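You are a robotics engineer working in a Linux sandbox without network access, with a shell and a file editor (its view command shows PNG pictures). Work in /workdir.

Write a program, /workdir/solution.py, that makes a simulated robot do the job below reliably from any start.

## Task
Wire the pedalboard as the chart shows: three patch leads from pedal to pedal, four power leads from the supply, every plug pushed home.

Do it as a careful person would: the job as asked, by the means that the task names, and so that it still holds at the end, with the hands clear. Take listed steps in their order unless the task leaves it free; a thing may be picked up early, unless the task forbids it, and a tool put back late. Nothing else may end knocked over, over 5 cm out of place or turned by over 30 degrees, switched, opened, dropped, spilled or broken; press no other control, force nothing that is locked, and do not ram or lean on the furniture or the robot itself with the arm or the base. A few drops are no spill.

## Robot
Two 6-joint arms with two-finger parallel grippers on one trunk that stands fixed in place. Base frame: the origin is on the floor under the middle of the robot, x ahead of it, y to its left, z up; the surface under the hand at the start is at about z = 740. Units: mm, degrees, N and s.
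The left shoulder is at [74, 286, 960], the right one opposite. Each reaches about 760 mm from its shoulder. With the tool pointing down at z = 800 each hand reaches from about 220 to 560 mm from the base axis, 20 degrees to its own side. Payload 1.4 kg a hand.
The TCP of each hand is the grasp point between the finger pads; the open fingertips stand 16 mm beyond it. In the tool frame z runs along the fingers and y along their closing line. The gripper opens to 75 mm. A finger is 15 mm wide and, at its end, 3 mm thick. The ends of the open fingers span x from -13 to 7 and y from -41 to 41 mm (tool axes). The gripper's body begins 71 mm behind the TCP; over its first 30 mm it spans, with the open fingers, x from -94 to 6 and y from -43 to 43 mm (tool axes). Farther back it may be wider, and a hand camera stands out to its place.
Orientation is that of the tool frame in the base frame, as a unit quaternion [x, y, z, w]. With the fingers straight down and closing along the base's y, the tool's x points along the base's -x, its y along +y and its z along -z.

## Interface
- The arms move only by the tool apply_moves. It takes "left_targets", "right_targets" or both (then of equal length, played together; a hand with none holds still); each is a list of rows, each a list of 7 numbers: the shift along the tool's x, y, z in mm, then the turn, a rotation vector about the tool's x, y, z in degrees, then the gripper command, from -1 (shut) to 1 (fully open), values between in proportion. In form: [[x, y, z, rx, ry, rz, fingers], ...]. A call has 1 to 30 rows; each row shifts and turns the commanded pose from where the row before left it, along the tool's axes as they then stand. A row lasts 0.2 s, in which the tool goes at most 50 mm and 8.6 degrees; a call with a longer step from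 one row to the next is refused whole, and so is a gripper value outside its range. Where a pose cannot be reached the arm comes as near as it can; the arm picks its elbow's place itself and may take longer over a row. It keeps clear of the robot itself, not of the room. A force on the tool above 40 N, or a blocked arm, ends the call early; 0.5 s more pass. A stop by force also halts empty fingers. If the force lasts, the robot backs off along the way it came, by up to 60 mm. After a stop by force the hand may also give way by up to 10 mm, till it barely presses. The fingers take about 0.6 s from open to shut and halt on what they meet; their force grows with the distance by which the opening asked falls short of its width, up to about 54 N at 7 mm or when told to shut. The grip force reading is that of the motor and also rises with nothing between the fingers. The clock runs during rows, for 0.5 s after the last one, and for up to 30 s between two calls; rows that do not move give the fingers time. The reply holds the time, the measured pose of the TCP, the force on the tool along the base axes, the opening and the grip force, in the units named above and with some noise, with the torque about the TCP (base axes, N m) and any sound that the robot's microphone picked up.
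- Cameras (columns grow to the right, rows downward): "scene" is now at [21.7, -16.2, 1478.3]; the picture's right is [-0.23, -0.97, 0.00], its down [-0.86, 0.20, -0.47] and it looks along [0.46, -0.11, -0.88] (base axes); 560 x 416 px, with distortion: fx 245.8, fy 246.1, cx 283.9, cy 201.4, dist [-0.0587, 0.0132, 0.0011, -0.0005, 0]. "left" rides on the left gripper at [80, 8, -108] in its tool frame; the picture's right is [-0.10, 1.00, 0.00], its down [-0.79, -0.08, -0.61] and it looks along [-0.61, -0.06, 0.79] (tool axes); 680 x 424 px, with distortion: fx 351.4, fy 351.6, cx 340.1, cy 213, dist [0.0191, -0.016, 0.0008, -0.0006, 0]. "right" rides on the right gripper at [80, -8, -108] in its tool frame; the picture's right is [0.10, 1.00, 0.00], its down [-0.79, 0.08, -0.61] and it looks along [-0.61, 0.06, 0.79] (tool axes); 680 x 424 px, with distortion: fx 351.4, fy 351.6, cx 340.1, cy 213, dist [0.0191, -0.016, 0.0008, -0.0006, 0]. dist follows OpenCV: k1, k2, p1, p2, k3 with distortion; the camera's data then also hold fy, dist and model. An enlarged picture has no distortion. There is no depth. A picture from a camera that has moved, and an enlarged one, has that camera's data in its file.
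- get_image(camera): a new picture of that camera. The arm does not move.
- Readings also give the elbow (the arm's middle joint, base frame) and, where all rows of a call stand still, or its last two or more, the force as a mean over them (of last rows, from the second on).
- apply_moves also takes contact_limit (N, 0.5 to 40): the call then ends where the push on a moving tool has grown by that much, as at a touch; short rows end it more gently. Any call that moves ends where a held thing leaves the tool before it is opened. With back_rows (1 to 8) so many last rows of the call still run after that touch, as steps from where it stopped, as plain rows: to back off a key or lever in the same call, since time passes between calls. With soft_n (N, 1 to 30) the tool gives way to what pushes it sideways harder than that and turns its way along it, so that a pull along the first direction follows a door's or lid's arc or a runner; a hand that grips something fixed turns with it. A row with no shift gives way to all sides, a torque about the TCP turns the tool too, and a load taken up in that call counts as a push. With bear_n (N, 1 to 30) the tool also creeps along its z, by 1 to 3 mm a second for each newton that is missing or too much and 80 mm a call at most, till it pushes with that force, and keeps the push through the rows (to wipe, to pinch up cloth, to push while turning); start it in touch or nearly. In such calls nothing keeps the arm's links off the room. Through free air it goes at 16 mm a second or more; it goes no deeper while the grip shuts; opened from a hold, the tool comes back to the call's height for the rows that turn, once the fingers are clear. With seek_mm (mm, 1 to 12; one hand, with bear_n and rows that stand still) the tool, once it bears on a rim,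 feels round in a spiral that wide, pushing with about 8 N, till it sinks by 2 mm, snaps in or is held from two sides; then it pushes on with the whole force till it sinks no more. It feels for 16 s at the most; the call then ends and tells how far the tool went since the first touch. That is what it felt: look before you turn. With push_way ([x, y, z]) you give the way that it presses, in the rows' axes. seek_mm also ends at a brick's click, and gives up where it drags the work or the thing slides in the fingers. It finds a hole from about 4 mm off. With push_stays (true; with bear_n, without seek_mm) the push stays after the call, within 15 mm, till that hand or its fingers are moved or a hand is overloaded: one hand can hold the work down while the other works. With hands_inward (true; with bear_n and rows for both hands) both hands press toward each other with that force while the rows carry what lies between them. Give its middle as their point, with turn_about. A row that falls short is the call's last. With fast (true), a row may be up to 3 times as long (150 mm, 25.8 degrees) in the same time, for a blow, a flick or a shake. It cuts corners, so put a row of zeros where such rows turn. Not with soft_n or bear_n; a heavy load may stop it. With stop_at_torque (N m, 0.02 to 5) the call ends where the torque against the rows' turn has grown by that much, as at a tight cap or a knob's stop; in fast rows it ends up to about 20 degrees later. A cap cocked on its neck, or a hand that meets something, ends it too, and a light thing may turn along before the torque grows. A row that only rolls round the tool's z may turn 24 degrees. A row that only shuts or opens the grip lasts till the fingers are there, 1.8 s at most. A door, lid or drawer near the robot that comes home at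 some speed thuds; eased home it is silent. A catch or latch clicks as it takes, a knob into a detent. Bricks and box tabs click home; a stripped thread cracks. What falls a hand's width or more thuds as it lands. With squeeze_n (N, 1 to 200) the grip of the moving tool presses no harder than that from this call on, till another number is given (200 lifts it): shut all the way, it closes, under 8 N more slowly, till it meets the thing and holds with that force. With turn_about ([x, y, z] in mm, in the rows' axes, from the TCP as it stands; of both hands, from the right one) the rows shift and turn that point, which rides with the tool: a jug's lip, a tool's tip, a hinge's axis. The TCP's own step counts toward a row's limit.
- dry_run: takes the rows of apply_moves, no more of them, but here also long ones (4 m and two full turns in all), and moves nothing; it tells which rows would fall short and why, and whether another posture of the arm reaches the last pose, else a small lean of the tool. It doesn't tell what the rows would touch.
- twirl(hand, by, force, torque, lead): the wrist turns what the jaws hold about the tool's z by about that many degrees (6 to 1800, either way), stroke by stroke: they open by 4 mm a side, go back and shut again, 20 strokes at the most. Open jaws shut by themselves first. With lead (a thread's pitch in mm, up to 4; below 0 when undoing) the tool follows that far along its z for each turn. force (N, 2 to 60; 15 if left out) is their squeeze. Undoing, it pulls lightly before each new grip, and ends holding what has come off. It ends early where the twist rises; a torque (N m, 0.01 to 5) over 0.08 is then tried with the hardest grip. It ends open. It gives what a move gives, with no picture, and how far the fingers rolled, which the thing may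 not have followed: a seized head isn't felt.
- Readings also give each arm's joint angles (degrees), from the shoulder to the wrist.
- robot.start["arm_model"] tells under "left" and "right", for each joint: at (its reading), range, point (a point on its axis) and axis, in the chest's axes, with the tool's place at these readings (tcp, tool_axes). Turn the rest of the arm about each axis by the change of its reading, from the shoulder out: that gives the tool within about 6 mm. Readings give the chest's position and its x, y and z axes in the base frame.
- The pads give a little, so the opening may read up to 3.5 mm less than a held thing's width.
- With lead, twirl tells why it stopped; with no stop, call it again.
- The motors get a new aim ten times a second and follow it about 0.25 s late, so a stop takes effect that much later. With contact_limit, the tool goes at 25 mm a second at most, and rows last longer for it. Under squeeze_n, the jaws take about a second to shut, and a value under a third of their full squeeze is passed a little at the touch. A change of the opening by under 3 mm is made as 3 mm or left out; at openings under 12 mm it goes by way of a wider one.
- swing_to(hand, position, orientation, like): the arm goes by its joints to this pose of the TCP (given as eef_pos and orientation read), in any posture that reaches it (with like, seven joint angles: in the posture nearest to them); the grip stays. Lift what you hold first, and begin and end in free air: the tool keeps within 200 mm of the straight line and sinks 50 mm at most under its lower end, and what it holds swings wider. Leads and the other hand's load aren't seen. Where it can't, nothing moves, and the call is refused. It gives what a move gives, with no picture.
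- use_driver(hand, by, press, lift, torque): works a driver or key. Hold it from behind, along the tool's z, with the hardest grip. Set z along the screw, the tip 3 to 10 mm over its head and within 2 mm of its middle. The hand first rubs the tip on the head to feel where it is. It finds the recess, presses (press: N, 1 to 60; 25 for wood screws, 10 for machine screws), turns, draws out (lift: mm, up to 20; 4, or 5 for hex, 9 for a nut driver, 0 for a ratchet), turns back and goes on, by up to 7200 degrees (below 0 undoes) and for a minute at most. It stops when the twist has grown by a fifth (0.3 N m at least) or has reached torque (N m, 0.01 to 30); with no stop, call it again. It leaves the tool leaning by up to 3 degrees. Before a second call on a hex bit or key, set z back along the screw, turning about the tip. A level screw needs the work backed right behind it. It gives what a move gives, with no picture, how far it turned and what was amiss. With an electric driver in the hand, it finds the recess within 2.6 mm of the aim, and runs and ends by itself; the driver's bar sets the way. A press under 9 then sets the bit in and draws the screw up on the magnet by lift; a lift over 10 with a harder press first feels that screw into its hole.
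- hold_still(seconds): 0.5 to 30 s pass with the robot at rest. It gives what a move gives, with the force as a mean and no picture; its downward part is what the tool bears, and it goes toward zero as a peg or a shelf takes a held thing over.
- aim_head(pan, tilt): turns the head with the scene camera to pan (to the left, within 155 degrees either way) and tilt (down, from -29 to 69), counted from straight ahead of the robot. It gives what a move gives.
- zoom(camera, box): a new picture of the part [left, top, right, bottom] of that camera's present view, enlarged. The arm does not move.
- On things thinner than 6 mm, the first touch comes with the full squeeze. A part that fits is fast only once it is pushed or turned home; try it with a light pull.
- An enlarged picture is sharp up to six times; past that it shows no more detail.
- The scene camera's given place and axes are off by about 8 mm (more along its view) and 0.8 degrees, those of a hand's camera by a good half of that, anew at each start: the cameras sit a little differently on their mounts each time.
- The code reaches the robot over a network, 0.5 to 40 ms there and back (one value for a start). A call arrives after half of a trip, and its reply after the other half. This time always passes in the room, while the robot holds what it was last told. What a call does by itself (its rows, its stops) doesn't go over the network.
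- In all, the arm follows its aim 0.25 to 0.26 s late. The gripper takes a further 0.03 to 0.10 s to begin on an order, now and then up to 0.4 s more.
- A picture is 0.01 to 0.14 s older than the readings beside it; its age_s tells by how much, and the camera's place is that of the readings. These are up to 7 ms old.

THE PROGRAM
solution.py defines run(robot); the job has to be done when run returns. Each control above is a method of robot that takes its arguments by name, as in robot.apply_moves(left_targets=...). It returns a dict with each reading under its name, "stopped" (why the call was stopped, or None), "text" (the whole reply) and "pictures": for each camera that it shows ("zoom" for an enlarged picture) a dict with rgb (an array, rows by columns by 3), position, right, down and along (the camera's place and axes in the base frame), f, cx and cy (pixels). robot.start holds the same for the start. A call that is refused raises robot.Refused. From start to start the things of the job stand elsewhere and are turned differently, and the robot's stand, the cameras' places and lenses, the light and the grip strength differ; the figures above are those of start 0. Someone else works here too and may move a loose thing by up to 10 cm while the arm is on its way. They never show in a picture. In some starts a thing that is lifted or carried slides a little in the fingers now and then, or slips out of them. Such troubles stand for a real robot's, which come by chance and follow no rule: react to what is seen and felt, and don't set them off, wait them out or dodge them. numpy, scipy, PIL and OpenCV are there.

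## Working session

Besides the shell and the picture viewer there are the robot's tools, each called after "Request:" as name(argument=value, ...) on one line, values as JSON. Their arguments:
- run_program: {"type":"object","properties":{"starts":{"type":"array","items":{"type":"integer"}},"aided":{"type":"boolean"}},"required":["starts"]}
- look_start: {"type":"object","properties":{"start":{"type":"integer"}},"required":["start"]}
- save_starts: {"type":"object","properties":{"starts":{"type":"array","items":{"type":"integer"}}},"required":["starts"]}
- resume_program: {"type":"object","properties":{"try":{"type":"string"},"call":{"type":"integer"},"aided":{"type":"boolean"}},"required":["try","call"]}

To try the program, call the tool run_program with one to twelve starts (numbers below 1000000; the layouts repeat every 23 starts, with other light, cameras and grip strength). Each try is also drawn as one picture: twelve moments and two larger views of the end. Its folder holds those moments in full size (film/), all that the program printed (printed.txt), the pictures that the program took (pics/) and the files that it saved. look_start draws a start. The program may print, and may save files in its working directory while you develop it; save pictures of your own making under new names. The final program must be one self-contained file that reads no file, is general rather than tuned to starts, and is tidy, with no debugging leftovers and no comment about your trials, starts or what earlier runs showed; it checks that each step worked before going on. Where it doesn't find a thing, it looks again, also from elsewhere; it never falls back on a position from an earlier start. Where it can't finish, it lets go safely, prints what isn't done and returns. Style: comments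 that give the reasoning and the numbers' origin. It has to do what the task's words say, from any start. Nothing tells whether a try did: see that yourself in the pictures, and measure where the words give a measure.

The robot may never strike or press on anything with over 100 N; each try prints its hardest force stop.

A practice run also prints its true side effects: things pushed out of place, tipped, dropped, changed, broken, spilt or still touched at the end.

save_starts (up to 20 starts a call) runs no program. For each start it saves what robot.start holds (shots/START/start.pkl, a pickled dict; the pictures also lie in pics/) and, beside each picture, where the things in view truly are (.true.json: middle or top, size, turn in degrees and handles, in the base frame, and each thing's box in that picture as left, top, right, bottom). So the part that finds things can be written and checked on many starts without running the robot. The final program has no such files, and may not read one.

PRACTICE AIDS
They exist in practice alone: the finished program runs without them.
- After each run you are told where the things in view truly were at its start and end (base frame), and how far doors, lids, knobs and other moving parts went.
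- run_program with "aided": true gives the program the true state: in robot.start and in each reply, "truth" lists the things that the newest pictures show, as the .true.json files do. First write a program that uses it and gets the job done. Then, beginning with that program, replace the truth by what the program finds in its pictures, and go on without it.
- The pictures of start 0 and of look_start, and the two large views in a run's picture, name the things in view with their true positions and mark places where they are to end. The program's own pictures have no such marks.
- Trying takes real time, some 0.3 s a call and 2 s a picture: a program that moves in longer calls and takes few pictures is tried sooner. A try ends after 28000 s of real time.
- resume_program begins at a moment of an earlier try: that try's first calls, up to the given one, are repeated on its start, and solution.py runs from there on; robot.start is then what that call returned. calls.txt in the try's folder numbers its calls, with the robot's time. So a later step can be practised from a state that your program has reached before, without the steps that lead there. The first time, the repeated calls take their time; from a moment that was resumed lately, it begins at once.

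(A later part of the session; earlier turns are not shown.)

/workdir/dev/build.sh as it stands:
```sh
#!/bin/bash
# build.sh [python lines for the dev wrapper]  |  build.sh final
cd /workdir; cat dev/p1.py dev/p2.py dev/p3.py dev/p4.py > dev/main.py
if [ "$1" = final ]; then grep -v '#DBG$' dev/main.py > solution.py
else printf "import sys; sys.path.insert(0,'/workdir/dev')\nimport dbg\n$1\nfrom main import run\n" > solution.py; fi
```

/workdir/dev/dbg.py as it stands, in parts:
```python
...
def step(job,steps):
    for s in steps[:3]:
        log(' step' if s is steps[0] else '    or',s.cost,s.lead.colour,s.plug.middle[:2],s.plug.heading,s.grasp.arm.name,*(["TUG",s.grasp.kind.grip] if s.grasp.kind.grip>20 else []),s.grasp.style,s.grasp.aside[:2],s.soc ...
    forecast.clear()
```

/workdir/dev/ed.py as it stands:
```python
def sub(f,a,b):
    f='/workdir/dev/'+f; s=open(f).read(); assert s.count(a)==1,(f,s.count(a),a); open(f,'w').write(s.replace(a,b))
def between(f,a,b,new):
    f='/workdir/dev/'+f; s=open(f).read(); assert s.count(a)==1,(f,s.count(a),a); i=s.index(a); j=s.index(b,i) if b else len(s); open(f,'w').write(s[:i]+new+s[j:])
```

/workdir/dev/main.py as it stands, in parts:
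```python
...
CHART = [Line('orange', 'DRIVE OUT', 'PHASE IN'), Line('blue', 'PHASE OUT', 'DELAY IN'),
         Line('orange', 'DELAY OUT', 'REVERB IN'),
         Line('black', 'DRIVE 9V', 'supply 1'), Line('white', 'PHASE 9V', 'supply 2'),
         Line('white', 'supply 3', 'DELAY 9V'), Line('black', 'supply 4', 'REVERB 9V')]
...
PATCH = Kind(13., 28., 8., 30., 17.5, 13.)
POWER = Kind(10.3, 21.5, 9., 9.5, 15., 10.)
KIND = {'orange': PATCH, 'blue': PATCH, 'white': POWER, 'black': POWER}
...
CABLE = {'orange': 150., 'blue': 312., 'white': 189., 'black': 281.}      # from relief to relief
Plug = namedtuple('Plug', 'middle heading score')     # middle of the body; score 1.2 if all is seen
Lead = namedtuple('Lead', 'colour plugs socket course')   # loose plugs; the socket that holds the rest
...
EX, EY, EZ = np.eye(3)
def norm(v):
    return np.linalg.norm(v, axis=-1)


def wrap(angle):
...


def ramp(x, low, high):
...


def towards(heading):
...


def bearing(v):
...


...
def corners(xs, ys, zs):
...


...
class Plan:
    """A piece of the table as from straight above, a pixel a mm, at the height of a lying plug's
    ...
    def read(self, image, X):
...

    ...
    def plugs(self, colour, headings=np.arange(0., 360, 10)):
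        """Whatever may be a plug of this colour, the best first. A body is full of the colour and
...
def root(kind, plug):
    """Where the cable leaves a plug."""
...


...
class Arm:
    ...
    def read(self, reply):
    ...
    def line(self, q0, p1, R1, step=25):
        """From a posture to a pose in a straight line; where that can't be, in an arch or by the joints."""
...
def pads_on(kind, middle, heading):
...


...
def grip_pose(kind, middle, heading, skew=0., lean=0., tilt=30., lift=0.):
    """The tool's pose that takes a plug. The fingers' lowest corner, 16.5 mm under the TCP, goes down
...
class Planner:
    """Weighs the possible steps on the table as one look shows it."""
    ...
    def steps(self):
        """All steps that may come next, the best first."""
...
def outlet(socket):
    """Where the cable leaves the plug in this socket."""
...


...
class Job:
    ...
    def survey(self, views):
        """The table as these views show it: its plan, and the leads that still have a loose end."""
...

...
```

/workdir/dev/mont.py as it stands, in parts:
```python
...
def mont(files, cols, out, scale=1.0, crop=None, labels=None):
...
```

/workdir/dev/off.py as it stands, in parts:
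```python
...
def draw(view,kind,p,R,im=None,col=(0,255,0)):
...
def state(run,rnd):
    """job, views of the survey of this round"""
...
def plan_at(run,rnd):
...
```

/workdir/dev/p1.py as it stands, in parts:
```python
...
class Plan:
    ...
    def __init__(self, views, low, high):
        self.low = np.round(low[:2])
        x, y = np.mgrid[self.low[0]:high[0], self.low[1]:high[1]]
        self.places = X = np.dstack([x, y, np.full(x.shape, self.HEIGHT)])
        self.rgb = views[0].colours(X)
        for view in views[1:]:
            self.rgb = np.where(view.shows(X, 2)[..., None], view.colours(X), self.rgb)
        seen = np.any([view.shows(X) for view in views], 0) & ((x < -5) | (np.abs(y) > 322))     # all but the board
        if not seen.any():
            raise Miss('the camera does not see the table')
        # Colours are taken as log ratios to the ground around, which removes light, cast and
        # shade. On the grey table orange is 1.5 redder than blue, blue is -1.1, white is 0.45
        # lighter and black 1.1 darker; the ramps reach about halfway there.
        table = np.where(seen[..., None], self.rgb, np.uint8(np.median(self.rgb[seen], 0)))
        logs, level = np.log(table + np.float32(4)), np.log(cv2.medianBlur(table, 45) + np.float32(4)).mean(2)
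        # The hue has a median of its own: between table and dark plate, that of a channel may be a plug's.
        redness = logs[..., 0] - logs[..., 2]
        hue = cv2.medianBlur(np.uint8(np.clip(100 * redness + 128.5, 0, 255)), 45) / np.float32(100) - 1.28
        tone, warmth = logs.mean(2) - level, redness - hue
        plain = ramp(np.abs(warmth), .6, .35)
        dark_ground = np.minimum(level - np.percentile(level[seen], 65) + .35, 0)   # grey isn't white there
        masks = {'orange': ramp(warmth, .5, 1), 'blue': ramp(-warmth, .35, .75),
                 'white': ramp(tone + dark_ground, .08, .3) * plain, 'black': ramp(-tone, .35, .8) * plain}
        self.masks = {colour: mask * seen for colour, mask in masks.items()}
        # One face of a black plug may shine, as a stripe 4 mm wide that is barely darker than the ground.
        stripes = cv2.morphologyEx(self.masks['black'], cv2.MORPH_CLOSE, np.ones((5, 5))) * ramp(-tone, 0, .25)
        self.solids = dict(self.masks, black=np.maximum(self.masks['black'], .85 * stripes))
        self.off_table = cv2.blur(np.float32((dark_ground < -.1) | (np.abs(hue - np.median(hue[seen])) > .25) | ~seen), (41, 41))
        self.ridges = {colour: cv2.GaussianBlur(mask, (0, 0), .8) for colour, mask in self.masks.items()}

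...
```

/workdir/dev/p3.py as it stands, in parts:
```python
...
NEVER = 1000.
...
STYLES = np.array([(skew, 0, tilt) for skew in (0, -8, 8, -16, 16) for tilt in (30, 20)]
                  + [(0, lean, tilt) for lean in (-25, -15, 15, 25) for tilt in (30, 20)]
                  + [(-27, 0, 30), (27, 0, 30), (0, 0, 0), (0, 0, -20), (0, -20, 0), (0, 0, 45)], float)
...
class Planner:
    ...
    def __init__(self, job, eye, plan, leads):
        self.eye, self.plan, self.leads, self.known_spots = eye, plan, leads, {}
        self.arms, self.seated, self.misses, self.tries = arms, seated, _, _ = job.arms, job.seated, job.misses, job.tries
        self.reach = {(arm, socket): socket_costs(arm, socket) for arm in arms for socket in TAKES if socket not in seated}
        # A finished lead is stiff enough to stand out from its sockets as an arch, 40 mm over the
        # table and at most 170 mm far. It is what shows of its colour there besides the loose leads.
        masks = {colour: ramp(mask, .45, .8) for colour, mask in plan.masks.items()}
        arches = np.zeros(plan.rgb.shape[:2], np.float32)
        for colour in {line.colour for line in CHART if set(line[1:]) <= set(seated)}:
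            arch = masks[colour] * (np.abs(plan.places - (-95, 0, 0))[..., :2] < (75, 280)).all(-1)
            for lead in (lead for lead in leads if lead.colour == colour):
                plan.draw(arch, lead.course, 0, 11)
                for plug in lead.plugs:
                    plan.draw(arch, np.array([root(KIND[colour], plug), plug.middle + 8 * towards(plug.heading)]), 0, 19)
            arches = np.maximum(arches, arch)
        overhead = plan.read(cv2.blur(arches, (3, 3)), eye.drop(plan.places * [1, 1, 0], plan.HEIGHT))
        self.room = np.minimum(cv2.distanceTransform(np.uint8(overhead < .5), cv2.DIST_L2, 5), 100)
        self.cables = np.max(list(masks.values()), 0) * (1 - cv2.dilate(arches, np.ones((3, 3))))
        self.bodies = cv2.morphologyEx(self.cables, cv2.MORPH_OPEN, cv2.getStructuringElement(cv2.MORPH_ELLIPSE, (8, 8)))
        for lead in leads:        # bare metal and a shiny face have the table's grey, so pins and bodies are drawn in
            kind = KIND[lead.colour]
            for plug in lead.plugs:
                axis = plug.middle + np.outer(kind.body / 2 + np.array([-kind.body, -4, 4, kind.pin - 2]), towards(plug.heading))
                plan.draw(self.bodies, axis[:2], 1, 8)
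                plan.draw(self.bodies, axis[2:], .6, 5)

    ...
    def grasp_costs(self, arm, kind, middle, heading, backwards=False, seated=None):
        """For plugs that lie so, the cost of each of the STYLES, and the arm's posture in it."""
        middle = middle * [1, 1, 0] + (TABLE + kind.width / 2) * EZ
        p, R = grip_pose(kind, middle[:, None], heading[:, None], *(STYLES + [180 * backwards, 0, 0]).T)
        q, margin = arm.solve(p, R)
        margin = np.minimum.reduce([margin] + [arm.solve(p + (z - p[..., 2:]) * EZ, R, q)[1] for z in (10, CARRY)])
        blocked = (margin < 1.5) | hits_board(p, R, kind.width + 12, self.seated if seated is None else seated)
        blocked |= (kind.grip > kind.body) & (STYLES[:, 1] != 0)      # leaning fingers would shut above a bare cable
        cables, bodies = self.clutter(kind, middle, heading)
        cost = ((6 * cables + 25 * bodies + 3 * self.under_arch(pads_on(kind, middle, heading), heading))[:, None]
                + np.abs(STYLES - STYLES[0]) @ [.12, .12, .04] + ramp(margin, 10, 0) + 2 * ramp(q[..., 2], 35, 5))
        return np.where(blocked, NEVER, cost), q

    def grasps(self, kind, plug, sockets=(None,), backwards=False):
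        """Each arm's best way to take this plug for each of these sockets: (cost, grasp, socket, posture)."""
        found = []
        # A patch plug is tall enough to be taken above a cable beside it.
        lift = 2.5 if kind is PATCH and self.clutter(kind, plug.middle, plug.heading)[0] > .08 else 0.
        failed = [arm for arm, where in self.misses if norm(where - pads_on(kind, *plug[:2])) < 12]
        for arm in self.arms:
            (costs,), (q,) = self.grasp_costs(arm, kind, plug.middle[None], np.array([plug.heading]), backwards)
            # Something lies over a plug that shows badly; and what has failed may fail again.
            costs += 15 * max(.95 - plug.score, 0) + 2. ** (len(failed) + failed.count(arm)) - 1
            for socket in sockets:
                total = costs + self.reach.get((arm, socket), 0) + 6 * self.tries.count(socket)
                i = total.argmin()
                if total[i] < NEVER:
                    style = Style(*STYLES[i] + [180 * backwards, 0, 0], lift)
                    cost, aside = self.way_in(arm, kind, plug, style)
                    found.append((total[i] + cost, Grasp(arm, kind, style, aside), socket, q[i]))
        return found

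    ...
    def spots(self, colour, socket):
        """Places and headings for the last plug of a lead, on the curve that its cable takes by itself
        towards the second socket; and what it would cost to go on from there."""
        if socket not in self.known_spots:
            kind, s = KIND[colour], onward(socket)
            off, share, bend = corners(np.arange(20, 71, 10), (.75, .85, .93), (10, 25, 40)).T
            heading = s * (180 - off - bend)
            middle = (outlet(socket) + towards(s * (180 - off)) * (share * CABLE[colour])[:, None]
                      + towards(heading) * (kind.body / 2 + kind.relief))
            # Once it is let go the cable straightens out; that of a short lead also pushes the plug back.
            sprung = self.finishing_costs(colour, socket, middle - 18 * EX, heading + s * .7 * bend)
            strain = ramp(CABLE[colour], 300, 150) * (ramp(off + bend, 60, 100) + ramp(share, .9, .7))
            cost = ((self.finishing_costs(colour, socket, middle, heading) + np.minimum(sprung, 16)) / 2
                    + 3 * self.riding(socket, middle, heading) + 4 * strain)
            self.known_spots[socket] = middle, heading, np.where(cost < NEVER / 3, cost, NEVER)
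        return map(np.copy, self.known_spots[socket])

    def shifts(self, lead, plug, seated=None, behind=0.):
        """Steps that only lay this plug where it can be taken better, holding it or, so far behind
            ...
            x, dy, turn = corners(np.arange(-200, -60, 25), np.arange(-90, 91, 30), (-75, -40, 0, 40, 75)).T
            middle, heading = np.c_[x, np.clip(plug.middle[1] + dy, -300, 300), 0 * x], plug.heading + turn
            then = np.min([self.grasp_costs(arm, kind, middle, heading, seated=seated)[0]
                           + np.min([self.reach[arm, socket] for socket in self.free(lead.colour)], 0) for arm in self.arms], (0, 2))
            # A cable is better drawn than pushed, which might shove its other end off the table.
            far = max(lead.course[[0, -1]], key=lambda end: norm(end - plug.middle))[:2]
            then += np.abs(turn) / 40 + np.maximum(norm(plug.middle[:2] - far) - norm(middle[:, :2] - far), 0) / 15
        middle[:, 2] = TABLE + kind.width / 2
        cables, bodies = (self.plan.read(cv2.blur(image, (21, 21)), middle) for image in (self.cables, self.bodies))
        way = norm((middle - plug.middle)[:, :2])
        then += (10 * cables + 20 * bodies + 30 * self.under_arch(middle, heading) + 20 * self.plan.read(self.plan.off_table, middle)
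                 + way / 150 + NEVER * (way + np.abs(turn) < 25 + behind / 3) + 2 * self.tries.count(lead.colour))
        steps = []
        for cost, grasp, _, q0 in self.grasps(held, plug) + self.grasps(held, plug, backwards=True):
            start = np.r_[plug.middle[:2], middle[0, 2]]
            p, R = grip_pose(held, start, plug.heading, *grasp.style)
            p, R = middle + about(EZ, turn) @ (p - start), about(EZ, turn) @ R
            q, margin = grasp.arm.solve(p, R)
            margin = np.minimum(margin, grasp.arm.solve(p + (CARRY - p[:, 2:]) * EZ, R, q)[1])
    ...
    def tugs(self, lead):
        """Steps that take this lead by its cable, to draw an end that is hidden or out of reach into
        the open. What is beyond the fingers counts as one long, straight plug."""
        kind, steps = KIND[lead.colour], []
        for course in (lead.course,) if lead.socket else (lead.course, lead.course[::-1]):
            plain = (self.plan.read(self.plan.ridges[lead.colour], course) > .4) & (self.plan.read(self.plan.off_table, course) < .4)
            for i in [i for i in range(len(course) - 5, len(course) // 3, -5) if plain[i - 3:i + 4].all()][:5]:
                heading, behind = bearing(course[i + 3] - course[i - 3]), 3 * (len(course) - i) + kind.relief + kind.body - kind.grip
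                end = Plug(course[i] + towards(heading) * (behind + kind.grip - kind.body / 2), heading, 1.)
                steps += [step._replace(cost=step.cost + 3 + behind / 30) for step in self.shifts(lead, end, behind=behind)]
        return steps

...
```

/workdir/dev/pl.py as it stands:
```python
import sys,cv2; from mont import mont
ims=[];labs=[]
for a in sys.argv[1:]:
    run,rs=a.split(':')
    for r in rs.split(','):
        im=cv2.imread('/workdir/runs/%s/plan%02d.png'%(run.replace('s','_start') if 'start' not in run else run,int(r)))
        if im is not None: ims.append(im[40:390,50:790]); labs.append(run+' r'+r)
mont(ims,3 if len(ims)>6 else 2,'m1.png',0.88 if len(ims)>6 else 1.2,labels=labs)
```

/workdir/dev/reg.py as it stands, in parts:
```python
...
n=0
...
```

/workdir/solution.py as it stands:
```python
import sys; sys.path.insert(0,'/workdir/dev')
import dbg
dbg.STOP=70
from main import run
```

```bash
cd /workdir/dev; python - <<'EOF'
from ed import *
sub('p3.py','''    def grasps(self, kind, plug, sockets=(None,), backwards=False):
        """Each arm's best way to take this plug for each of these sockets: (cost, grasp, socket, posture)."""
''','''    def grasps(self, kind, plug, sockets=(), backwards=False):
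        """Each arm's best way to take this plug for each of these sockets: (cost, grasp, socket, posture).
        With no sockets, its best way at each tilt, for the tilt decides where the plug can be laid."""
''')
sub('p3.py','''            for socket in sockets:
                total = costs + self.reach.get((arm, socket), 0) + 6 * self.tries.count(socket)
                i = total.argmin()
''','''            for socket, total in ([(socket, costs + self.reach[arm, socket] + 6 * self.tries.count(socket)) for socket in sockets]
                                  or [(None, costs + NEVER * (STYLES[:, 2] != tilt)) for tilt in np.unique(STYLES[:, 2])]):
                i = total.argmin()
''')
sub('p3.py','''        towards the second socket; and what it would cost to go on from there."""
''','''        towards the second socket, or only on the way there; and what it would cost to go on from them."""
''')
sub('p3.py','''            off, share, bend = corners(np.arange(20, 71, 10), (.75, .85, .93), (10, 25, 40)).T
''','''            off, share, bend = np.r_[corners(np.arange(20, 71, 10), (.75, .85, .93), (10, 25, 40)),
                                     corners(np.arange(-60, 41, 20), (.55, .7, .85), (-40, -10, 20))].T
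''')
sub('p3.py','''            self.known_spots[socket] = middle, heading, np.where(cost < NEVER / 3, cost, NEVER)
''','''            again = np.min([self.grasp_costs(arm, kind, middle, heading, backwards)[0]
                            for arm in self.arms for backwards in (False, True)], (0, 2))
            self.known_spots[socket] = middle, heading, np.minimum(cost + NEVER * (off < 20), again + 22 - (2 * off + bend) / 20)
''')
sub('p3.py','''            for i in [i for i in range(len(course) - 5, len(course) // 3, -5) if plain[i - 3:i + 4].all()][:5]:
''','''            usable = []
            for i in (i for i in range(len(course) - 5, len(course) // 4, -5) if plain[i - 3:i + 4].all() and len(usable) < 5):
''')
sub('p3.py','''                steps += [step._replace(cost=step.cost + 3 + behind / 30) for step in self.shifts(lead, end, behind=behind)]
''','''                if ways := [step for step in self.shifts(lead, end, behind=behind) if step.cost < NEVER / 2]:
                    usable.append(i)
                    steps += [step._replace(cost=step.cost + 3 + behind / 30) for step in ways]
''')
EOF
./build.sh "dbg.STOP=70"; python - <<'EOF' 2>&1 | grep -v lead | cut -c1-200
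from off import *
for r in (2,7): plan_at('055_start317',r)
for r in (7,8,12): plan_at('055_start310',r)
for r in (7,9,10): plan_at('055_start301',r)
EOF
python pl.py 055s310:7,8,12,16 055s301:7,8,9,10,12
```

```text
## 055_start317 2 2.5 6.1
 step 27.17 blue [-265.3 313.0] 123.88 left (180.00 0.00 0.00 0.00) [0.0 0.0] None ([-229.7 -61.6 -23.8] 50.00)
    or 27.34 blue [-265.3 313.0] 123.88 left (180.00 0.00 -20.00 0.00) [0.0 0.0] None ([-248.4 -80.5 -23.8] 60.00)
    or 29.36 blue [-265.3 313.0] 123.88 left (180.00 -15.00 20.00 0.00) [0.0 0.0] None ([-219.3 32.4 -21.6] 40.00)
## 055_start317 7 1.6 5.4
 step 28.45 blue [-261.5 313.4] 151.24 left (180.00 0.00 -20.00 0.00) [0.0 0.0] None ([-195.7 -89.3 -23.8] 60.00)
    or 29.59 blue [-261.6 318.9] 139.33 left TUG 51.00 (180.00 0.00 0.00 0.00) [0.0 0.0] None ([-180.9 -63.7 -23.8] 60.00)
    or 29.78 blue [-260.2 320.5] 136.00 left TUG 66.00 (180.00 0.00 20.00 0.00) [0.0 0.0] None ([-156.5 14.8 -23.8] 60.00)
## 055_start310 7 1.3 6.6
 step 15.28 orange [-181.3 226.2] 150.30 left (180.00 0.00 30.00 0.00) [0.0 0.0] None ([-81.5 324.0 -23.8] -95.00)
    or 15.68 orange [-181.3 226.2] 150.30 left (180.00 0.00 20.00 0.00) [0.0 0.0] None ([-81.4 325.5 -23.8] -95.00)
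    or 16.48 orange [-181.3 226.2] 150.30 left (180.00 0.00 0.00 0.00) [0.0 0.0] None ([-81.8 321.5 -23.8] -95.00)
## 055_start310 8 1.2 0.1
 step 4.25 orange [-87.8 301.2] 83.58 left (0.00 0.00 20.00 2.50) [0.0 0.0] DRIVE OUT 
## 055_start310 12 1.4 5.6
 step 16.28 orange [-126.3 289.2] 109.34 left (180.00 0.00 30.00 0.00) [0.0 0.0] None ([-88.1 323.7 -23.8] -80.00)
    or 16.68 orange [-126.3 289.2] 109.34 left (180.00 0.00 20.00 0.00) [0.0 0.0] None ([-88.3 325.2 -23.8] -80.00)
    or 16.88 orange [-126.3 289.2] 109.34 left (180.00 0.00 45.00 0.00) [0.0 0.0] None ([-88.5 326.2 -24.8] -80.00)
## 055_start301 7 2.1 0.6
 step 16.19 blue [-180.7 56.9] 95.68 right (0.00 -15.00 30.00 2.50) [0.0 0.0] PHASE OUT (2 [-72.0 106.0] [-138.1 -197.7] -100.71)
    or 18.48 blue [-140.0 -281.0] -82.46 right (0.00 0.00 30.00 0.00) [0.0 0.0] DELAY IN (0 [-94.7 -164.3] [-178.4 32.6] 95.36)
    or 22.35 blue [-180.7 56.9] 95.68 right (0.00 -15.00 30.00 2.50) [0.0 0.0] DELAY IN (0 [-108.2 -51.7] [-143.7 -254.5] -81.76)
## 055_start301 9 2.0 5.8
 step 20.64 blue [-316.9 28.6] 152.67 right TUG 231.00 (0.00 0.00 20.00 0.00) [0.0 0.0] None ([-80.8 -86.0 -23.8] 100.00)
    or 20.70 blue [-316.9 28.6] 152.67 left TUG 231.00 (180.00 0.00 0.00 0.00) [0.0 0.0] None ([-132.7 -76.4 -23.8] -95.00)
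    or 21.16 blue [-332.3 -10.2] 164.00 right TUG 186.00 (180.00 0.00 -20.00 0.00) [0.0 0.0] None ([-100.7 -4.5 -23.8] -80.00)
## 055_start301 10 2.3 6.5
 step 19.68 blue [-259.2 96.9] 131.33 right TUG 156.00 (0.00 0.00 45.00 0.00) [0.0 0.0] None ([-127.3 -14.6 -24.8] 85.00)
    or 19.92 blue [-281.3 72.8] 143.33 right TUG 186.00 (0.00 0.00 30.00 0.00) [0.0 0.0] None ([-88.9 -40.2 -23.8] 100.00)
    or 20.76 blue [-289.4 60.9] 148.00 right TUG 201.00 (0.00 0.00 20.00 0.00) [0.0 0.0] None ([-86.0 -56.5 -23.8] 100.00)
```

View /workdir/dev/m1.png

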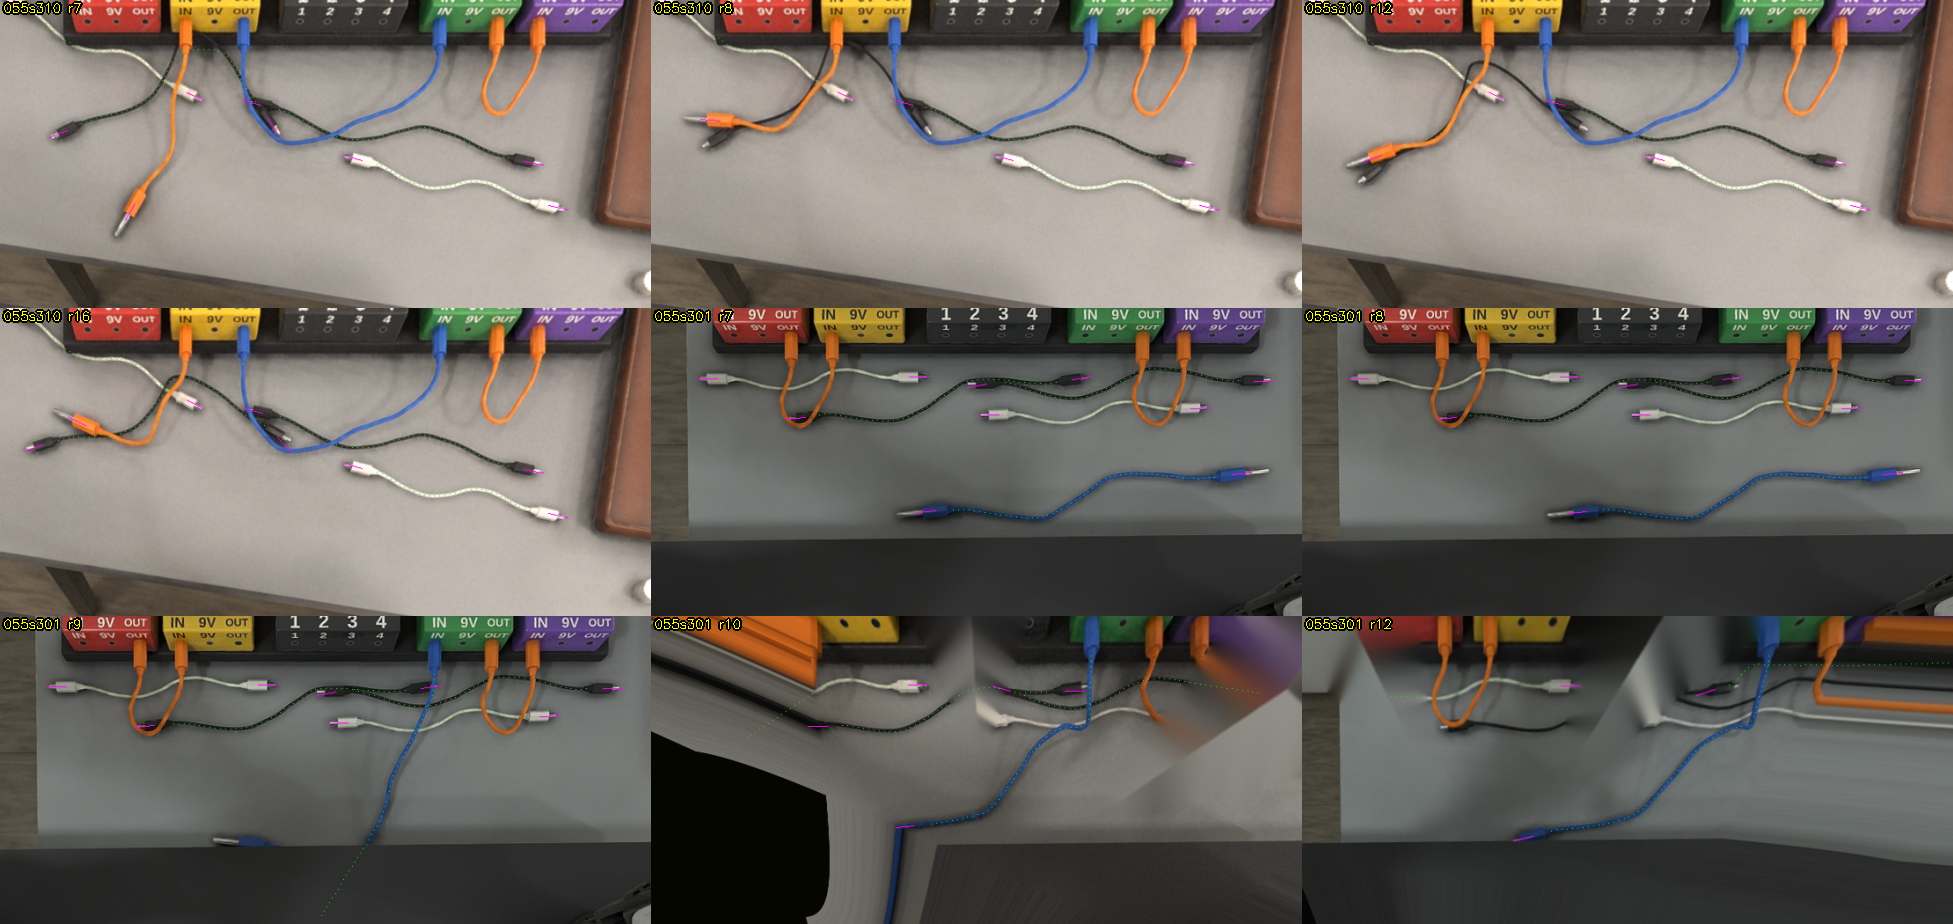

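```bash
cd /workdir/dev; cat > t310.py <<'EOF'
from off import *
ims=[];labs=[]
for r in (7,8,12):
    job,vs=state('055_start310',r)
    print('old',[(l.colour,[(p.middle[:2].round().tolist(),round(p.heading)) for p in l.plugs]) for l in job.leads if l.colour=='black'])
    L=dbg.log; dbg.log=lambda *a:None
    plan,leads=job.survey(vs); P=Planner(job,vs[0],plan,leads); dbg.log=L
    print(r,[(p.middle[:2].round().tolist(),round(p.heading),round(p.score,2)) for p in plan.plugs('black')])
    print('   ',[[(p.middle[:2].round().tolist(),round(p.heading)) for p in l.plugs] for l in leads if l.colour=='black'])
    sl=(slice(170,330),slice(430+20,430+380))
    b2=cv2.morphologyEx(ramp(plan.solids['black'],.45,.8), cv2.MORPH_OPEN, cv2.getStructuringElement(cv2.MORPH_ELLIPSE, (8, 8)))
    for im,l in ((plan.rgb[...,::-1],'rgb'),(np.dstack([np.uint8(plan.solids['black']*255)]*3),'solids'),(np.dstack([np.uint8(b2*255),np.uint8(P.bodies*255),np.uint8(P.bodies*255)]),'bodies')):
        ims.append(cv2.resize(im[sl][::-1,::-1].copy(),None,fx=1.6,fy=1.6,interpolation=cv2.INTER_CUBIC)); labs.append(l)
mont(ims,3,'m1.png',labels=labs)
EOF
python t310.py
```

```text
old [('black', [([-133.0, -216.0], -101), ([-70.0, 81.0], 75)]), ('black', [([-81.0, 346.0], 76), ([-146.0, 48.0], -102)])]
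7 [([-134.0, -216.0], -101, 1.05), ([-98.0, 303.0], 112, 0.95), ([-69.0, 83.0], 76, 0.87), ([65.0, -335.0], 0, 0.68), ([12.0, -333.0], 167, 0.62), ([30.0, -328.0], 167, 0.62), ([-85.0, 76.0], -147, 0.73), ([-10.0, 150.0], 93, 0.65)]
    [[([-134.0, -216.0], -101), ([-69.0, 83.0], 76)], [([-98.0, 303.0], 112), ([-85.0, 76.0], -147)]]
old [('black', [([-134.0, -216.0], -101), ([-69.0, 83.0], 76)]), ('black', [([-98.0, 303.0], 112), ([-85.0, 76.0], -147)])]
8 [([-134.0, -216.0], -101, 1.05), ([-69.0, 83.0], 76, 0.88), ([48.0, -335.0], 9, 0.67), ([-11.0, 137.0], -95, 0.8), ([-86.0, 75.0], -142, 0.73), ([29.0, -328.0], 167, 0.6)]
    [[([-134.0, -216.0], -101), ([-69.0, 83.0], 76)]]
old [('black', [([-134.0, -216.0], -101), ([-69.0, 83.0], 76)])]
12 [([-133.0, -216.0], -100, 1.06), ([-70.0, 81.0], 77, 0.97), ([58.0, -335.0], 9, 0.68), ([2.0, -332.0], 168, 0.63), ([30.0, -328.0], 167, 0.61), ([-87.0, 73.0], -144, 0.76)]
    [[([-133.0, -216.0], -100), ([-70.0, 81.0], 77)]]
```

View /workdir/dev/m1.png

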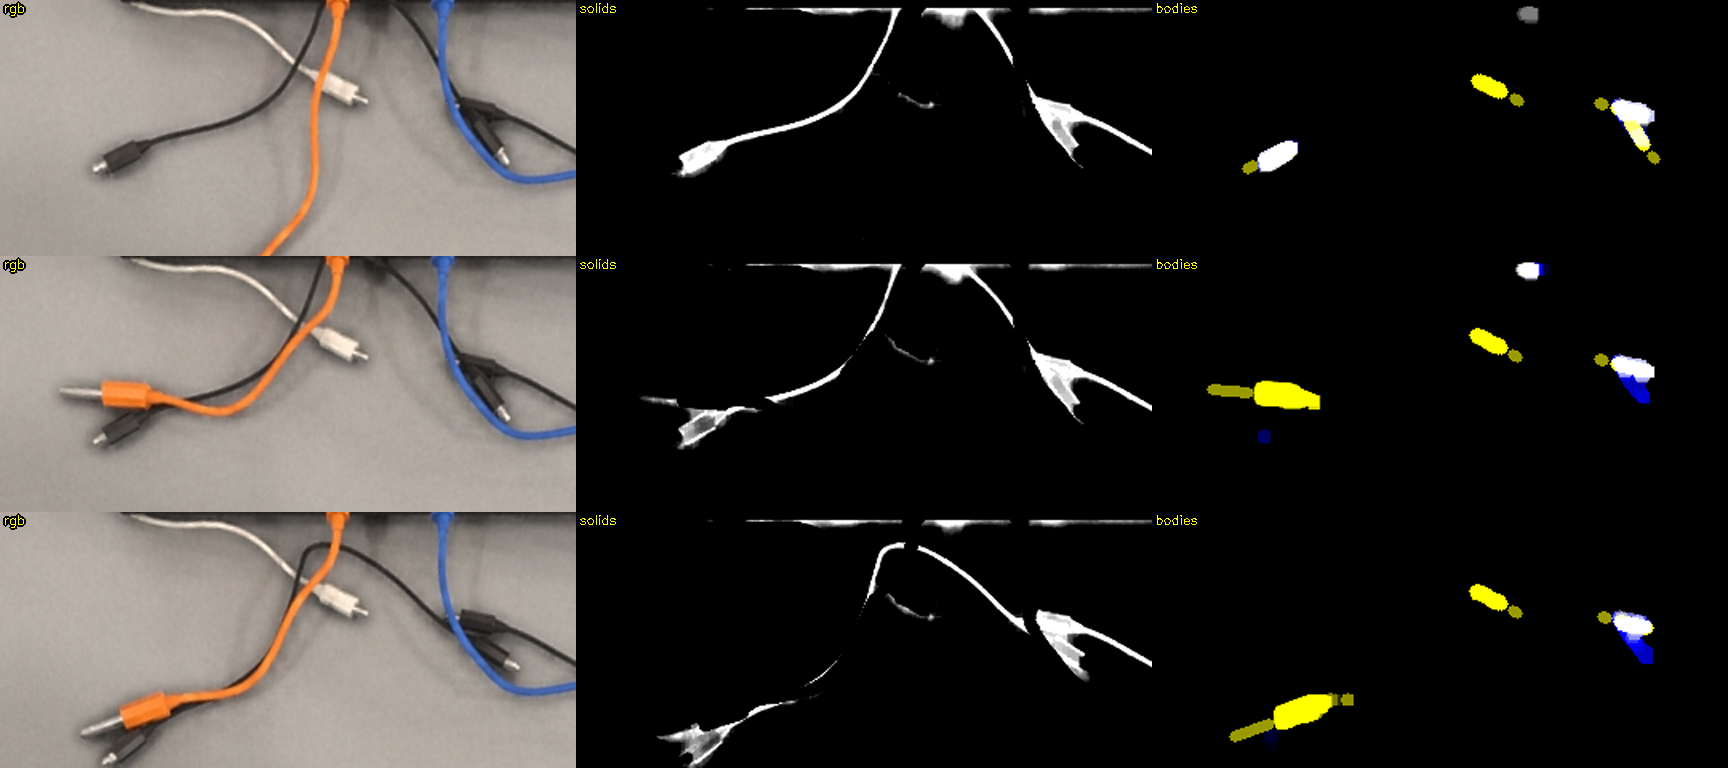

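```bash
cd /workdir/dev; python - <<'EOF'
from ed import *
sub('p1.py','''        # One face of a black plug may shine, as a stripe 4 mm wide that is barely darker than the ground.
        stripes = cv2.morphologyEx(self.masks['black'], cv2.MORPH_CLOSE, np.ones((5, 5))) * ramp(-tone, 0, .25)
        self.solids = dict(self.masks, black=np.maximum(self.masks['black'], .85 * stripes))
''','''        # A black plug may shine between its dark edges: one face, 4 mm wide, so much that it is barely
        # darker than the ground, or two of them a little.
        shine = [.85 * cv2.morphologyEx(self.masks['black'], cv2.MORPH_CLOSE, np.ones((n, n))) * ramp(-tone, dark, dark + .25)
                 for n, dark in ((5, 0), (9, .25))]
        self.solids = dict(self.masks, black=np.max([self.masks['black'], *shine], 0))
''')
sub('p3.py',"masks = {colour: ramp(mask, .45, .8) for colour, mask in plan.masks.items()}","masks = {colour: ramp(mask, .45, .8) for colour, mask in plan.solids.items()}")
EOF
./build.sh "dbg.STOP=70"; python t310.py; sed -i "s#/054_\*#/055_*#" reg.py; (timeout 560 python reg.py 0 > r0.txt 2>&1 & timeout 560 python reg.py 1 > r1.txt 2>&1; wait); cat r0.txt r1.txt | sed 's/\.0//g; s/055_start//' | cut -c1-200
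```

```text
old [('black', [([-133.0, -216.0], -101), ([-70.0, 81.0], 75)]), ('black', [([-81.0, 346.0], 76), ([-146.0, 48.0], -102)])]
7 [([-134.0, -216.0], -101, 1.05), ([-98.0, 303.0], 112, 0.95), ([-69.0, 83.0], 76, 0.87), ([69.0, -335.0], -4, 0.68), ([2.0, -332.0], 168, 0.62), ([30.0, -328.0], 167, 0.62), ([-85.0, 75.0], -144, 0.74)]
    [[([-134.0, -216.0], -101), ([-69.0, 83.0], 76)], [([-98.0, 303.0], 112), ([-85.0, 75.0], -144)]]
old [('black', [([-134.0, -216.0], -101), ([-69.0, 83.0], 76)]), ('black', [([-98.0, 303.0], 112), ([-85.0, 76.0], -147)])]
8 [([-134.0, -216.0], -101, 1.05), ([-69.0, 83.0], 76, 0.88), ([64.0, -335.0], 0, 0.67), ([-11.0, 137.0], -95, 0.82), ([-86.0, 74.0], -141, 0.75), ([29.0, -328.0], 167, 0.6), ([-108.0, 303.0], 119, 0.73)]
    [[([-134.0, -216.0], -101), ([-69.0, 83.0], 76)]]
old [('black', [([-134.0, -216.0], -101), ([-69.0, 83.0], 76)])]
12 [([-133.0, -216.0], -100, 1.06), ([-70.0, 81.0], 77, 0.99), ([58.0, -335.0], 9, 0.69), ([2.0, -332.0], 168, 0.64), ([-87.0, 73.0], -144, 0.77), ([30.0, -328.0], 167, 0.61), ([-140.0, 307.0], 98, 0.62)]
    [[([-133.0, -216.0], -100), ([-70.0, 81.0], 77)]]
311 4 OLD ['black None [([-125, 259], 96)]'] NEW ['black None [([-125, 259], 96), ([-87, -44], -82)]']
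311 11 OLD ['black None [([-123, 257], 96)]'] NEW ['black None [([-123, 257], 96), ([-88, -44], -95)]']
311 13 OLD ['black None [([-124, 259], 94)]'] NEW ['black None [([-124, 259], 94), ([-89, -45], -97)]']
311 15 OLD ['black None [([-124, 259], 96)]'] NEW ['black None [([-124, 259], 96), ([-89, -44], -95)]']
96
301 17 OLD ['black None [([-33, -305], -89), ([-36, -33], 68)]'] NEW ['black None [([-33, -305], -88), ([-36, -33], 92)]']
310 10 OLD [] NEW ['black None [([-86, 74], -141), ([-110, 306], 120)]']
310 11 OLD [] NEW ['black None [([-86, 74], -142), ([-110, 306], 120)]']
310 13 OLD [] NEW ['black None [([-149, 301], 144), ([-90, 72], -143)]']
104
```

```bash
cd /workdir/dev; cat > stress.py <<'EOF'
from off import *
import copy
dbg.log=lambda *a:None
def curve(a,ha,b,hb,L):
    # Hermite curve of about length L
    best=None
    for k in np.linspace(.3,3.5,17):
        t=np.linspace(0,1,200)[:,None]; m0,m1=towards(ha)*k*L*.5,towards(hb)*k*L*.5
        X=(2*t**3-3*t**2+1)*a+(t**3-2*t**2+t)*m0+(-2*t**3+3*t**2)*b+(t**3-t**2)*m1
        s=np.r_[0,np.cumsum(norm(np.diff(X,axis=0)))]
        if best is None or abs(s[-1]-L)<best[0]: best=abs(s[-1]-L),X,s
    _,X,s=best; u=np.arange(0,s[-1],3)
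    return np.stack([np.interp(u,s,X[:,i]) for i in range(3)],1)
def planner(job,base,eye,colour,plugs,socket):
    plan=copy.copy(base); kind=KIND[colour]; H=plan.HEIGHT
    z=np.zeros(base.rgb.shape[:2],np.float32); m=z.copy()
    a,ha=(outlet(socket)*[1,1,0]+H*EZ,180.) if socket else (root(kind,plugs[1]),plugs[1].heading+180)
    course=curve(a,ha,root(kind,plugs[0]),plugs[0].heading,CABLE[colour])
    plan.draw(m,course,1,3)
    for p in plugs: plan.draw(m,p.middle+np.outer((-7,7),towards(p.heading)),1,int(kind.width)-1)
    plan.masks={c:(m if c==colour else z) for c in KIND}; plan.solids=plan.masks; plan.ridges=plan.masks
    return Planner(job,eye,plan,[Lead(colour,list(plugs),socket,course)])
def trial(job0,base,eye,rng):
    job=copy.copy(job0); job.misses=[]; job.tries=[]
    k=rng.integers(7); line=CHART[k]; colour=line.colour; kind=KIND[colour]; H=base.HEIGHT
    done=[l for l in CHART if l is not line and (KIND[l.colour] is PATCH or kind is POWER)]
    job.seated={s:0 for l in done for s in l[1:]}
    socket=line[1+rng.integers(2)] if rng.random()<.75 else None
    if socket: job.seated[socket]=0
    while True:
        a=outlet(socket)*[1,1,0] if socket else np.array([rng.uniform(-260,-30),rng.uniform(-350,350),0])
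        w=rng.uniform(85,275) if socket else rng.uniform(0,360); share=rng.uniform(.55,.98)
        h=wrap(w+rng.normal()*(20+100*(1-share)))
        p=Plug(a+towards(w)*share*CABLE[colour]+towards(h)*20+H*EZ,h,1.15)
        plugs=[p] if socket else [p,Plug(a+towards(w+180)*20+H*EZ,wrap(w+180+rng.normal()*20),1.15)]
        if all(q.middle[0]<-25 and q.middle[0]>-320 and abs(q.middle[1])<400 and base.read(base.off_table,q.middle)<.5 for q in plugs): break
    hist=[]
    for n in range(5):
        st=planner(job,base,eye,colour,plugs,socket).steps()
        if not st: return 'DEAD',colour,socket,[(q.middle[:2].round().tolist(),round(q.heading)) for q in plugs],hist
        s=st[0]; hist.append((round(s.cost),s.grasp.arm.name[0],'tug' if s.grasp.kind.grip>20 else s.socket))
        if s.socket: return 'ok',len(hist),round(max(h[0] for h in hist))
        job.tries.append(colour); job.misses.append((s.grasp.arm,pads_on(s.grasp.kind,*s.plug[:2])))
        p0,R0=grip_pose(s.grasp.kind,s.plug.middle,s.plug.heading,*s.grasp.style); p1,R1=s.way[0]
        T=R1@R0.T; new=Plug((p1+T@(s.plug.middle-p0))*[1,1,0]+H*EZ,wrap(s.plug.heading+bearing(T[:,0])),1.15)
        if socket: plugs=[new]
        else:
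            o=max(plugs,key=lambda q:norm(q.middle-s.plug.middle)); d=o.middle-new.middle; L=CABLE[colour]+30
            if norm(d)>L: o=Plug(new.middle+d/norm(d)*L,bearing(d),1.15)
            plugs=[new,o]
    return 'LONG',colour,socket,[(q.middle[:2].round().tolist(),round(q.heading)) for q in plugs],hist
if __name__=='__main__':
    rng=np.random.default_rng(int(sys.argv[1])); N=int(sys.argv[2])
    for run in sys.argv[3:]:
        job,vs=state(run,1); base=Plan(vs,np.array([-330,-430]),np.array([90,430])); ok=[]
        for i in range(N):
            r=trial(job,base,vs[0],rng)
            if r[0]=='ok': ok.append(r[1])
            else: print(run,*r,flush=True)
        print(run,'ok',len(ok),np.bincount(ok),flush=True)
EOF
python - <<'EOF' 2>&1 | grep -v lead | cut -c1-200
from off import *
for r in (8,10): plan_at('055_start310',r)
EOF
(timeout 540 python stress.py 1 40 055_start317 055_start310 > r0.txt 2>&1 & timeout 540 python stress.py 2 40 055_start301 055_start315 > r1.txt 2>&1; wait); cat r0.txt r1.txt | sed 's/\.0//g; s/055_start//' | cut -c1-220
```

```text
## 055_start310 8 1.4 4.0
 step 12.07 orange [-87.8 301.2] 83.58 left (0.00 0.00 20.00 2.50) [0.0 0.0] DRIVE OUT 
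    or 30.32 orange [-87.8 301.2] 83.58 left (180.00 0.00 30.00 0.00) [0.0 0.0] None ([-132.1 299.0 -23.8] -75.00)
    or 30.72 orange [-87.8 301.2] 83.58 left (180.00 0.00 20.00 0.00) [0.0 0.0] None ([-132.5 300.5 -23.8] -75.00)
## 055_start310 10 1.3 7.6
 step 23.10 orange [-88.5 305.1] 81.33 right TUG 51.00 (0.00 0.00 30.00 0.00) [0.0 0.0] None ([-120.1 254.1 -23.8] 105.00)
    or 23.10 orange [-88.5 305.1] 81.33 left TUG 51.00 (180.00 0.00 30.00 0.00) [0.0 0.0] None ([-123.5 266.7 -23.8] -75.00)
    or 23.50 orange [-88.5 305.1] 81.33 left TUG 51.00 (180.00 0.00 20.00 0.00) [0.0 0.0] None ([-123.9 268.1 -23.8] -75.00)
317 DEAD white None [([-35, -234], -80), ([-43, -85], 97)] []
317 ok 39 [ 0 19 18  2]
310 ok 40 [ 0 25 15]
301 ok 40 [ 0 16 21  3]
315 ok 40 [ 0 20 16  4]
```

```bash
cd /workdir/dev; python - <<'EOF'
from ed import *
sub('p3.py',"""        blocked |= (kind.grip > kind.body) & (STYLES[:, 1] != 0)      # leaning fingers would shut above a bare cable
""","")
sub('p3.py',"""        return np.where(blocked, NEVER, cost), q
""","""        cost += 25 * (kind.grip > kind.body) * (STYLES[:, 1] != 0)      # leaning fingers mostly shut above a bare cable
        return np.where(blocked, NEVER, cost), q
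""")
sub('p3.py',"corners(np.arange(20, 71, 10), (.75, .85, .93), (10, 25, 40)),","corners(np.arange(20, 81, 10), (.75, .85, .93), (10, 25, 40)),")
sub('p3.py',"""        cables, bodies = (self.plan.read(cv2.blur(image, (21, 21)), middle) for image in (self.cables, self.bodies))
""","""        # A plug may end some 15 mm from where it is let go, and the fingers need as much again.
        cables, bodies = (self.plan.read(cv2.blur(image, (n, n)), middle) for image, n in ((self.cables, 21), (self.bodies, 51)))
""")
sub('p3.py',"then += (10 * cables + 20 * bodies + 30 *","then += (10 * cables + 80 * bodies + 30 *")
EOF
./build.sh "dbg.STOP=70"; python - <<'EOF' 2>&1 | grep -v lead | cut -c1-200
from off import *
for run,r in (('055_start310',7),('054_start241',8),('055_start310',12),('055_start310',4),('055_start321',4)): 
    job,P,st=plan_at(run,r)
    if r==7:
        m,h,t=P.spots('orange','PHASE IN'); b=P.plan.read(cv2.blur(P.bodies,(51,51)),m)
        for i in np.argsort(t+80*b)[:8]: print(m[i,:2],h[i],round(t[i],1),round(80*b[i],1))
EOF
```

```text
## 055_start310 7 1.4 5.1
 step 10.22 orange [-181.3 226.2] 150.30 left (180.00 0.00 30.00 0.00) [0.0 0.0] None ([-60.2 330.4 -23.8] -90.00)
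    or 10.62 orange [-181.3 226.2] 150.30 left (180.00 0.00 20.00 0.00) [0.0 0.0] None ([-60.2 331.9 -23.8] -90.00)
    or 11.42 orange [-181.3 226.2] 150.30 left (180.00 0.00 0.00 0.00) [0.0 0.0] None ([-60.2 327.9 -23.8] -90.00)
[-60.2 327.4] 90.0 4.2 0.0
[-49.2 324.4] 60.0 4.3 0.0
[-54.5 326.6] 75.0 4.5 0.0
[-47.1 312.6] 60.0 5.4 0.0
[-52.4 314.8] 75.0 5.6 0.0
[-58.1 315.6] 90.0 5.7 0.0
[-44.5 297.8] 60.0 7.4 0.0
[-49.8 300. ] 75.0 7.8 0.0
## 054_start241 8 1.6 5.3
 step 10.42 orange [-183.8 221.3] 153.22 left (180.00 0.00 30.00 0.00) [0.0 0.0] None ([-60.2 330.4 -23.8] -90.00)
    or 10.69 orange [-183.8 221.3] 153.22 left (180.00 0.00 20.00 0.00) [0.0 0.0] None ([-60.2 331.9 -23.8] -90.00)
    or 11.49 orange [-183.8 221.3] 153.22 left (180.00 0.00 0.00 0.00) [0.0 0.0] None ([-60.2 327.9 -23.8] -90.00)
## 055_start310 12 1.5 6.5
 step 16.33 orange [-126.3 289.2] 109.34 left (180.00 0.00 30.00 0.00) [0.0 0.0] None ([-60.2 330.4 -23.8] -90.00)
    or 16.73 orange [-126.3 289.2] 109.34 left (180.00 0.00 20.00 0.00) [0.0 0.0] None ([-60.2 331.9 -23.8] -90.00)
    or 16.93 orange [-126.3 289.2] 109.34 left (180.00 0.00 45.00 0.00) [0.0 0.0] None ([-60.2 332.9 -24.8] -90.00)
## 055_start310 4 1.8 5.1
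 step 8.01 orange [-187.3 -168.0] 152.47 right (180.00 0.00 30.00 0.00) [0.0 0.0] None ([-138.2 -83.5 -23.8] -60.00)
    or 8.41 orange [-187.3 -168.0] 152.47 right (180.00 0.00 20.00 0.00) [0.0 0.0] None ([-138.9 -82.2 -23.8] -60.00)
    or 8.61 orange [-187.3 -168.0] 152.47 right (180.00 0.00 45.00 0.00) [0.0 0.0] None ([-139.4 -81.3 -24.8] -60.00)
## 055_start321 4 1.5 3.9
 step 7.85 orange [-186.6 169.9] -153.42 left (180.00 0.00 20.00 0.00) [0.0 0.0] None ([-154.1 98.3 -23.8] 65.00)
    or 7.91 orange [-186.6 169.9] -153.42 left (180.00 0.00 30.00 0.00) [0.0 0.0] None ([-153.4 99.7 -23.8] 65.00)
    or 8.65 orange [-186.6 169.9] -153.42 left (180.00 0.00 0.00 0.00) [0.0 0.0] None ([-152.4 101.9 -23.8] 65.00)
```

```bash
cd /workdir/dev; ./build.sh "dbg.STOP=4\ndbg.RESUME='/workdir/runs/055_start317/ck276.pkl'"; cat ../solution.py; nohup python stress.py 3 70 055_start311 055_start321 055_start299 055_start320 > s3.txt 2>&1 &
```

```text
import sys; sys.path.insert(0,'/workdir/dev')
import dbg
dbg.STOP=4
dbg.RESUME='/workdir/runs/055_start317/ck276.pkl'
from main import run
```

Request:
resume_program(try="055_start317", call=276)

```text
start 317: the program ran to its end; ended at 597 s after 91 calls; force stops 0; side effects: none; picture: runs/056_start317/film.png
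truly, at the start (base frame, mm): orange patch lead middle [291.0, 219.0, 743.0]; orange patch plug middle [301.0, 321.0, 746.0], turned -165.0 degrees; orange patch plug middle [280.0, 116.0, 746.0], turned -165.0 degrees; orange patch lead middle [325.0, -130.0, 743.0]; orange patch plug middle [328.0, -27.0, 746.0], turned -161.0 degrees; orange patch plug middle [322.0, -233.0, 746.0], turned -161.0 degrees; blue patch lead middle [234.0, 126.0, 743.0]; blue patch plug middle [231.0, 306.0, 746.0], turned -161.0 degrees; blue patch plug middle [238.0, -54.0, 746.0], turned -160.0 degrees; black power lead middle [405.0, 114.0, 742.0]; black power plug middle [372.0, 262.0, 745.0], turned -156.0 degrees; black power plug middle [448.0, -32.0, 745.0], turned -155.0 degrees; white power lead middle [310.0, -55.0, 742.0]; white power plug middle [342.0, 49.0, 745.0], turned 176.0 degrees; white power plug middle [278.0, -159.0, 745.0], turned 175.0 degrees; white power lead middle [442.0, 209.0, 742.0]
truly, at the end (base frame, mm): orange patch lead middle [446.0, 161.0, 778.0]; orange patch plug middle [502.0, 201.0, 781.0], turned -21.0 degrees; orange patch plug middle [504.0, 157.0, 781.0], turned -87.0 degrees; orange patch lead middle [455.0, -196.0, 774.0]; orange patch plug middle [518.0, -178.0, 781.0], turned 56.0 degrees; orange patch plug middle [520.0, -222.0, 781.0], turned 110.0 degrees; blue patch lead middle [398.0, 50.0, 764.0]; blue patch plug middle [336.0, -104.0, 747.0], turned 163.0 degrees; blue patch plug middle [507.0, 96.0, 781.0], turned 133.0 degrees; black power lead middle [405.0, 114.0, 742.0]; black power plug middle [372.0, 262.0, 745.0], turned -165.0 degrees; black power plug middle [448.0, -32.0, 745.0], turned -165.0 degrees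; white power lead middle [308.0, -54.0, 742.0]; white power plug middle [342.0, 49.0, 746.0], turned -17.0 degrees; white power plug middle [277.0, -159.0, 746.0], turned -14.0 degrees; white power lead middle [442.0, 209.0, 742.0]
Once more, for its cable has caught on something
Once more, for its cable has caught on something
Once more, for its cable has caught on something
Stopped: debug stop
Not done: DELAY IN, DRIVE 9V, supply 1, PHASE 9V, supply 2, supply 3, DELAY 9V, supply 4, REVERB 9V
calls 367 real 878
```

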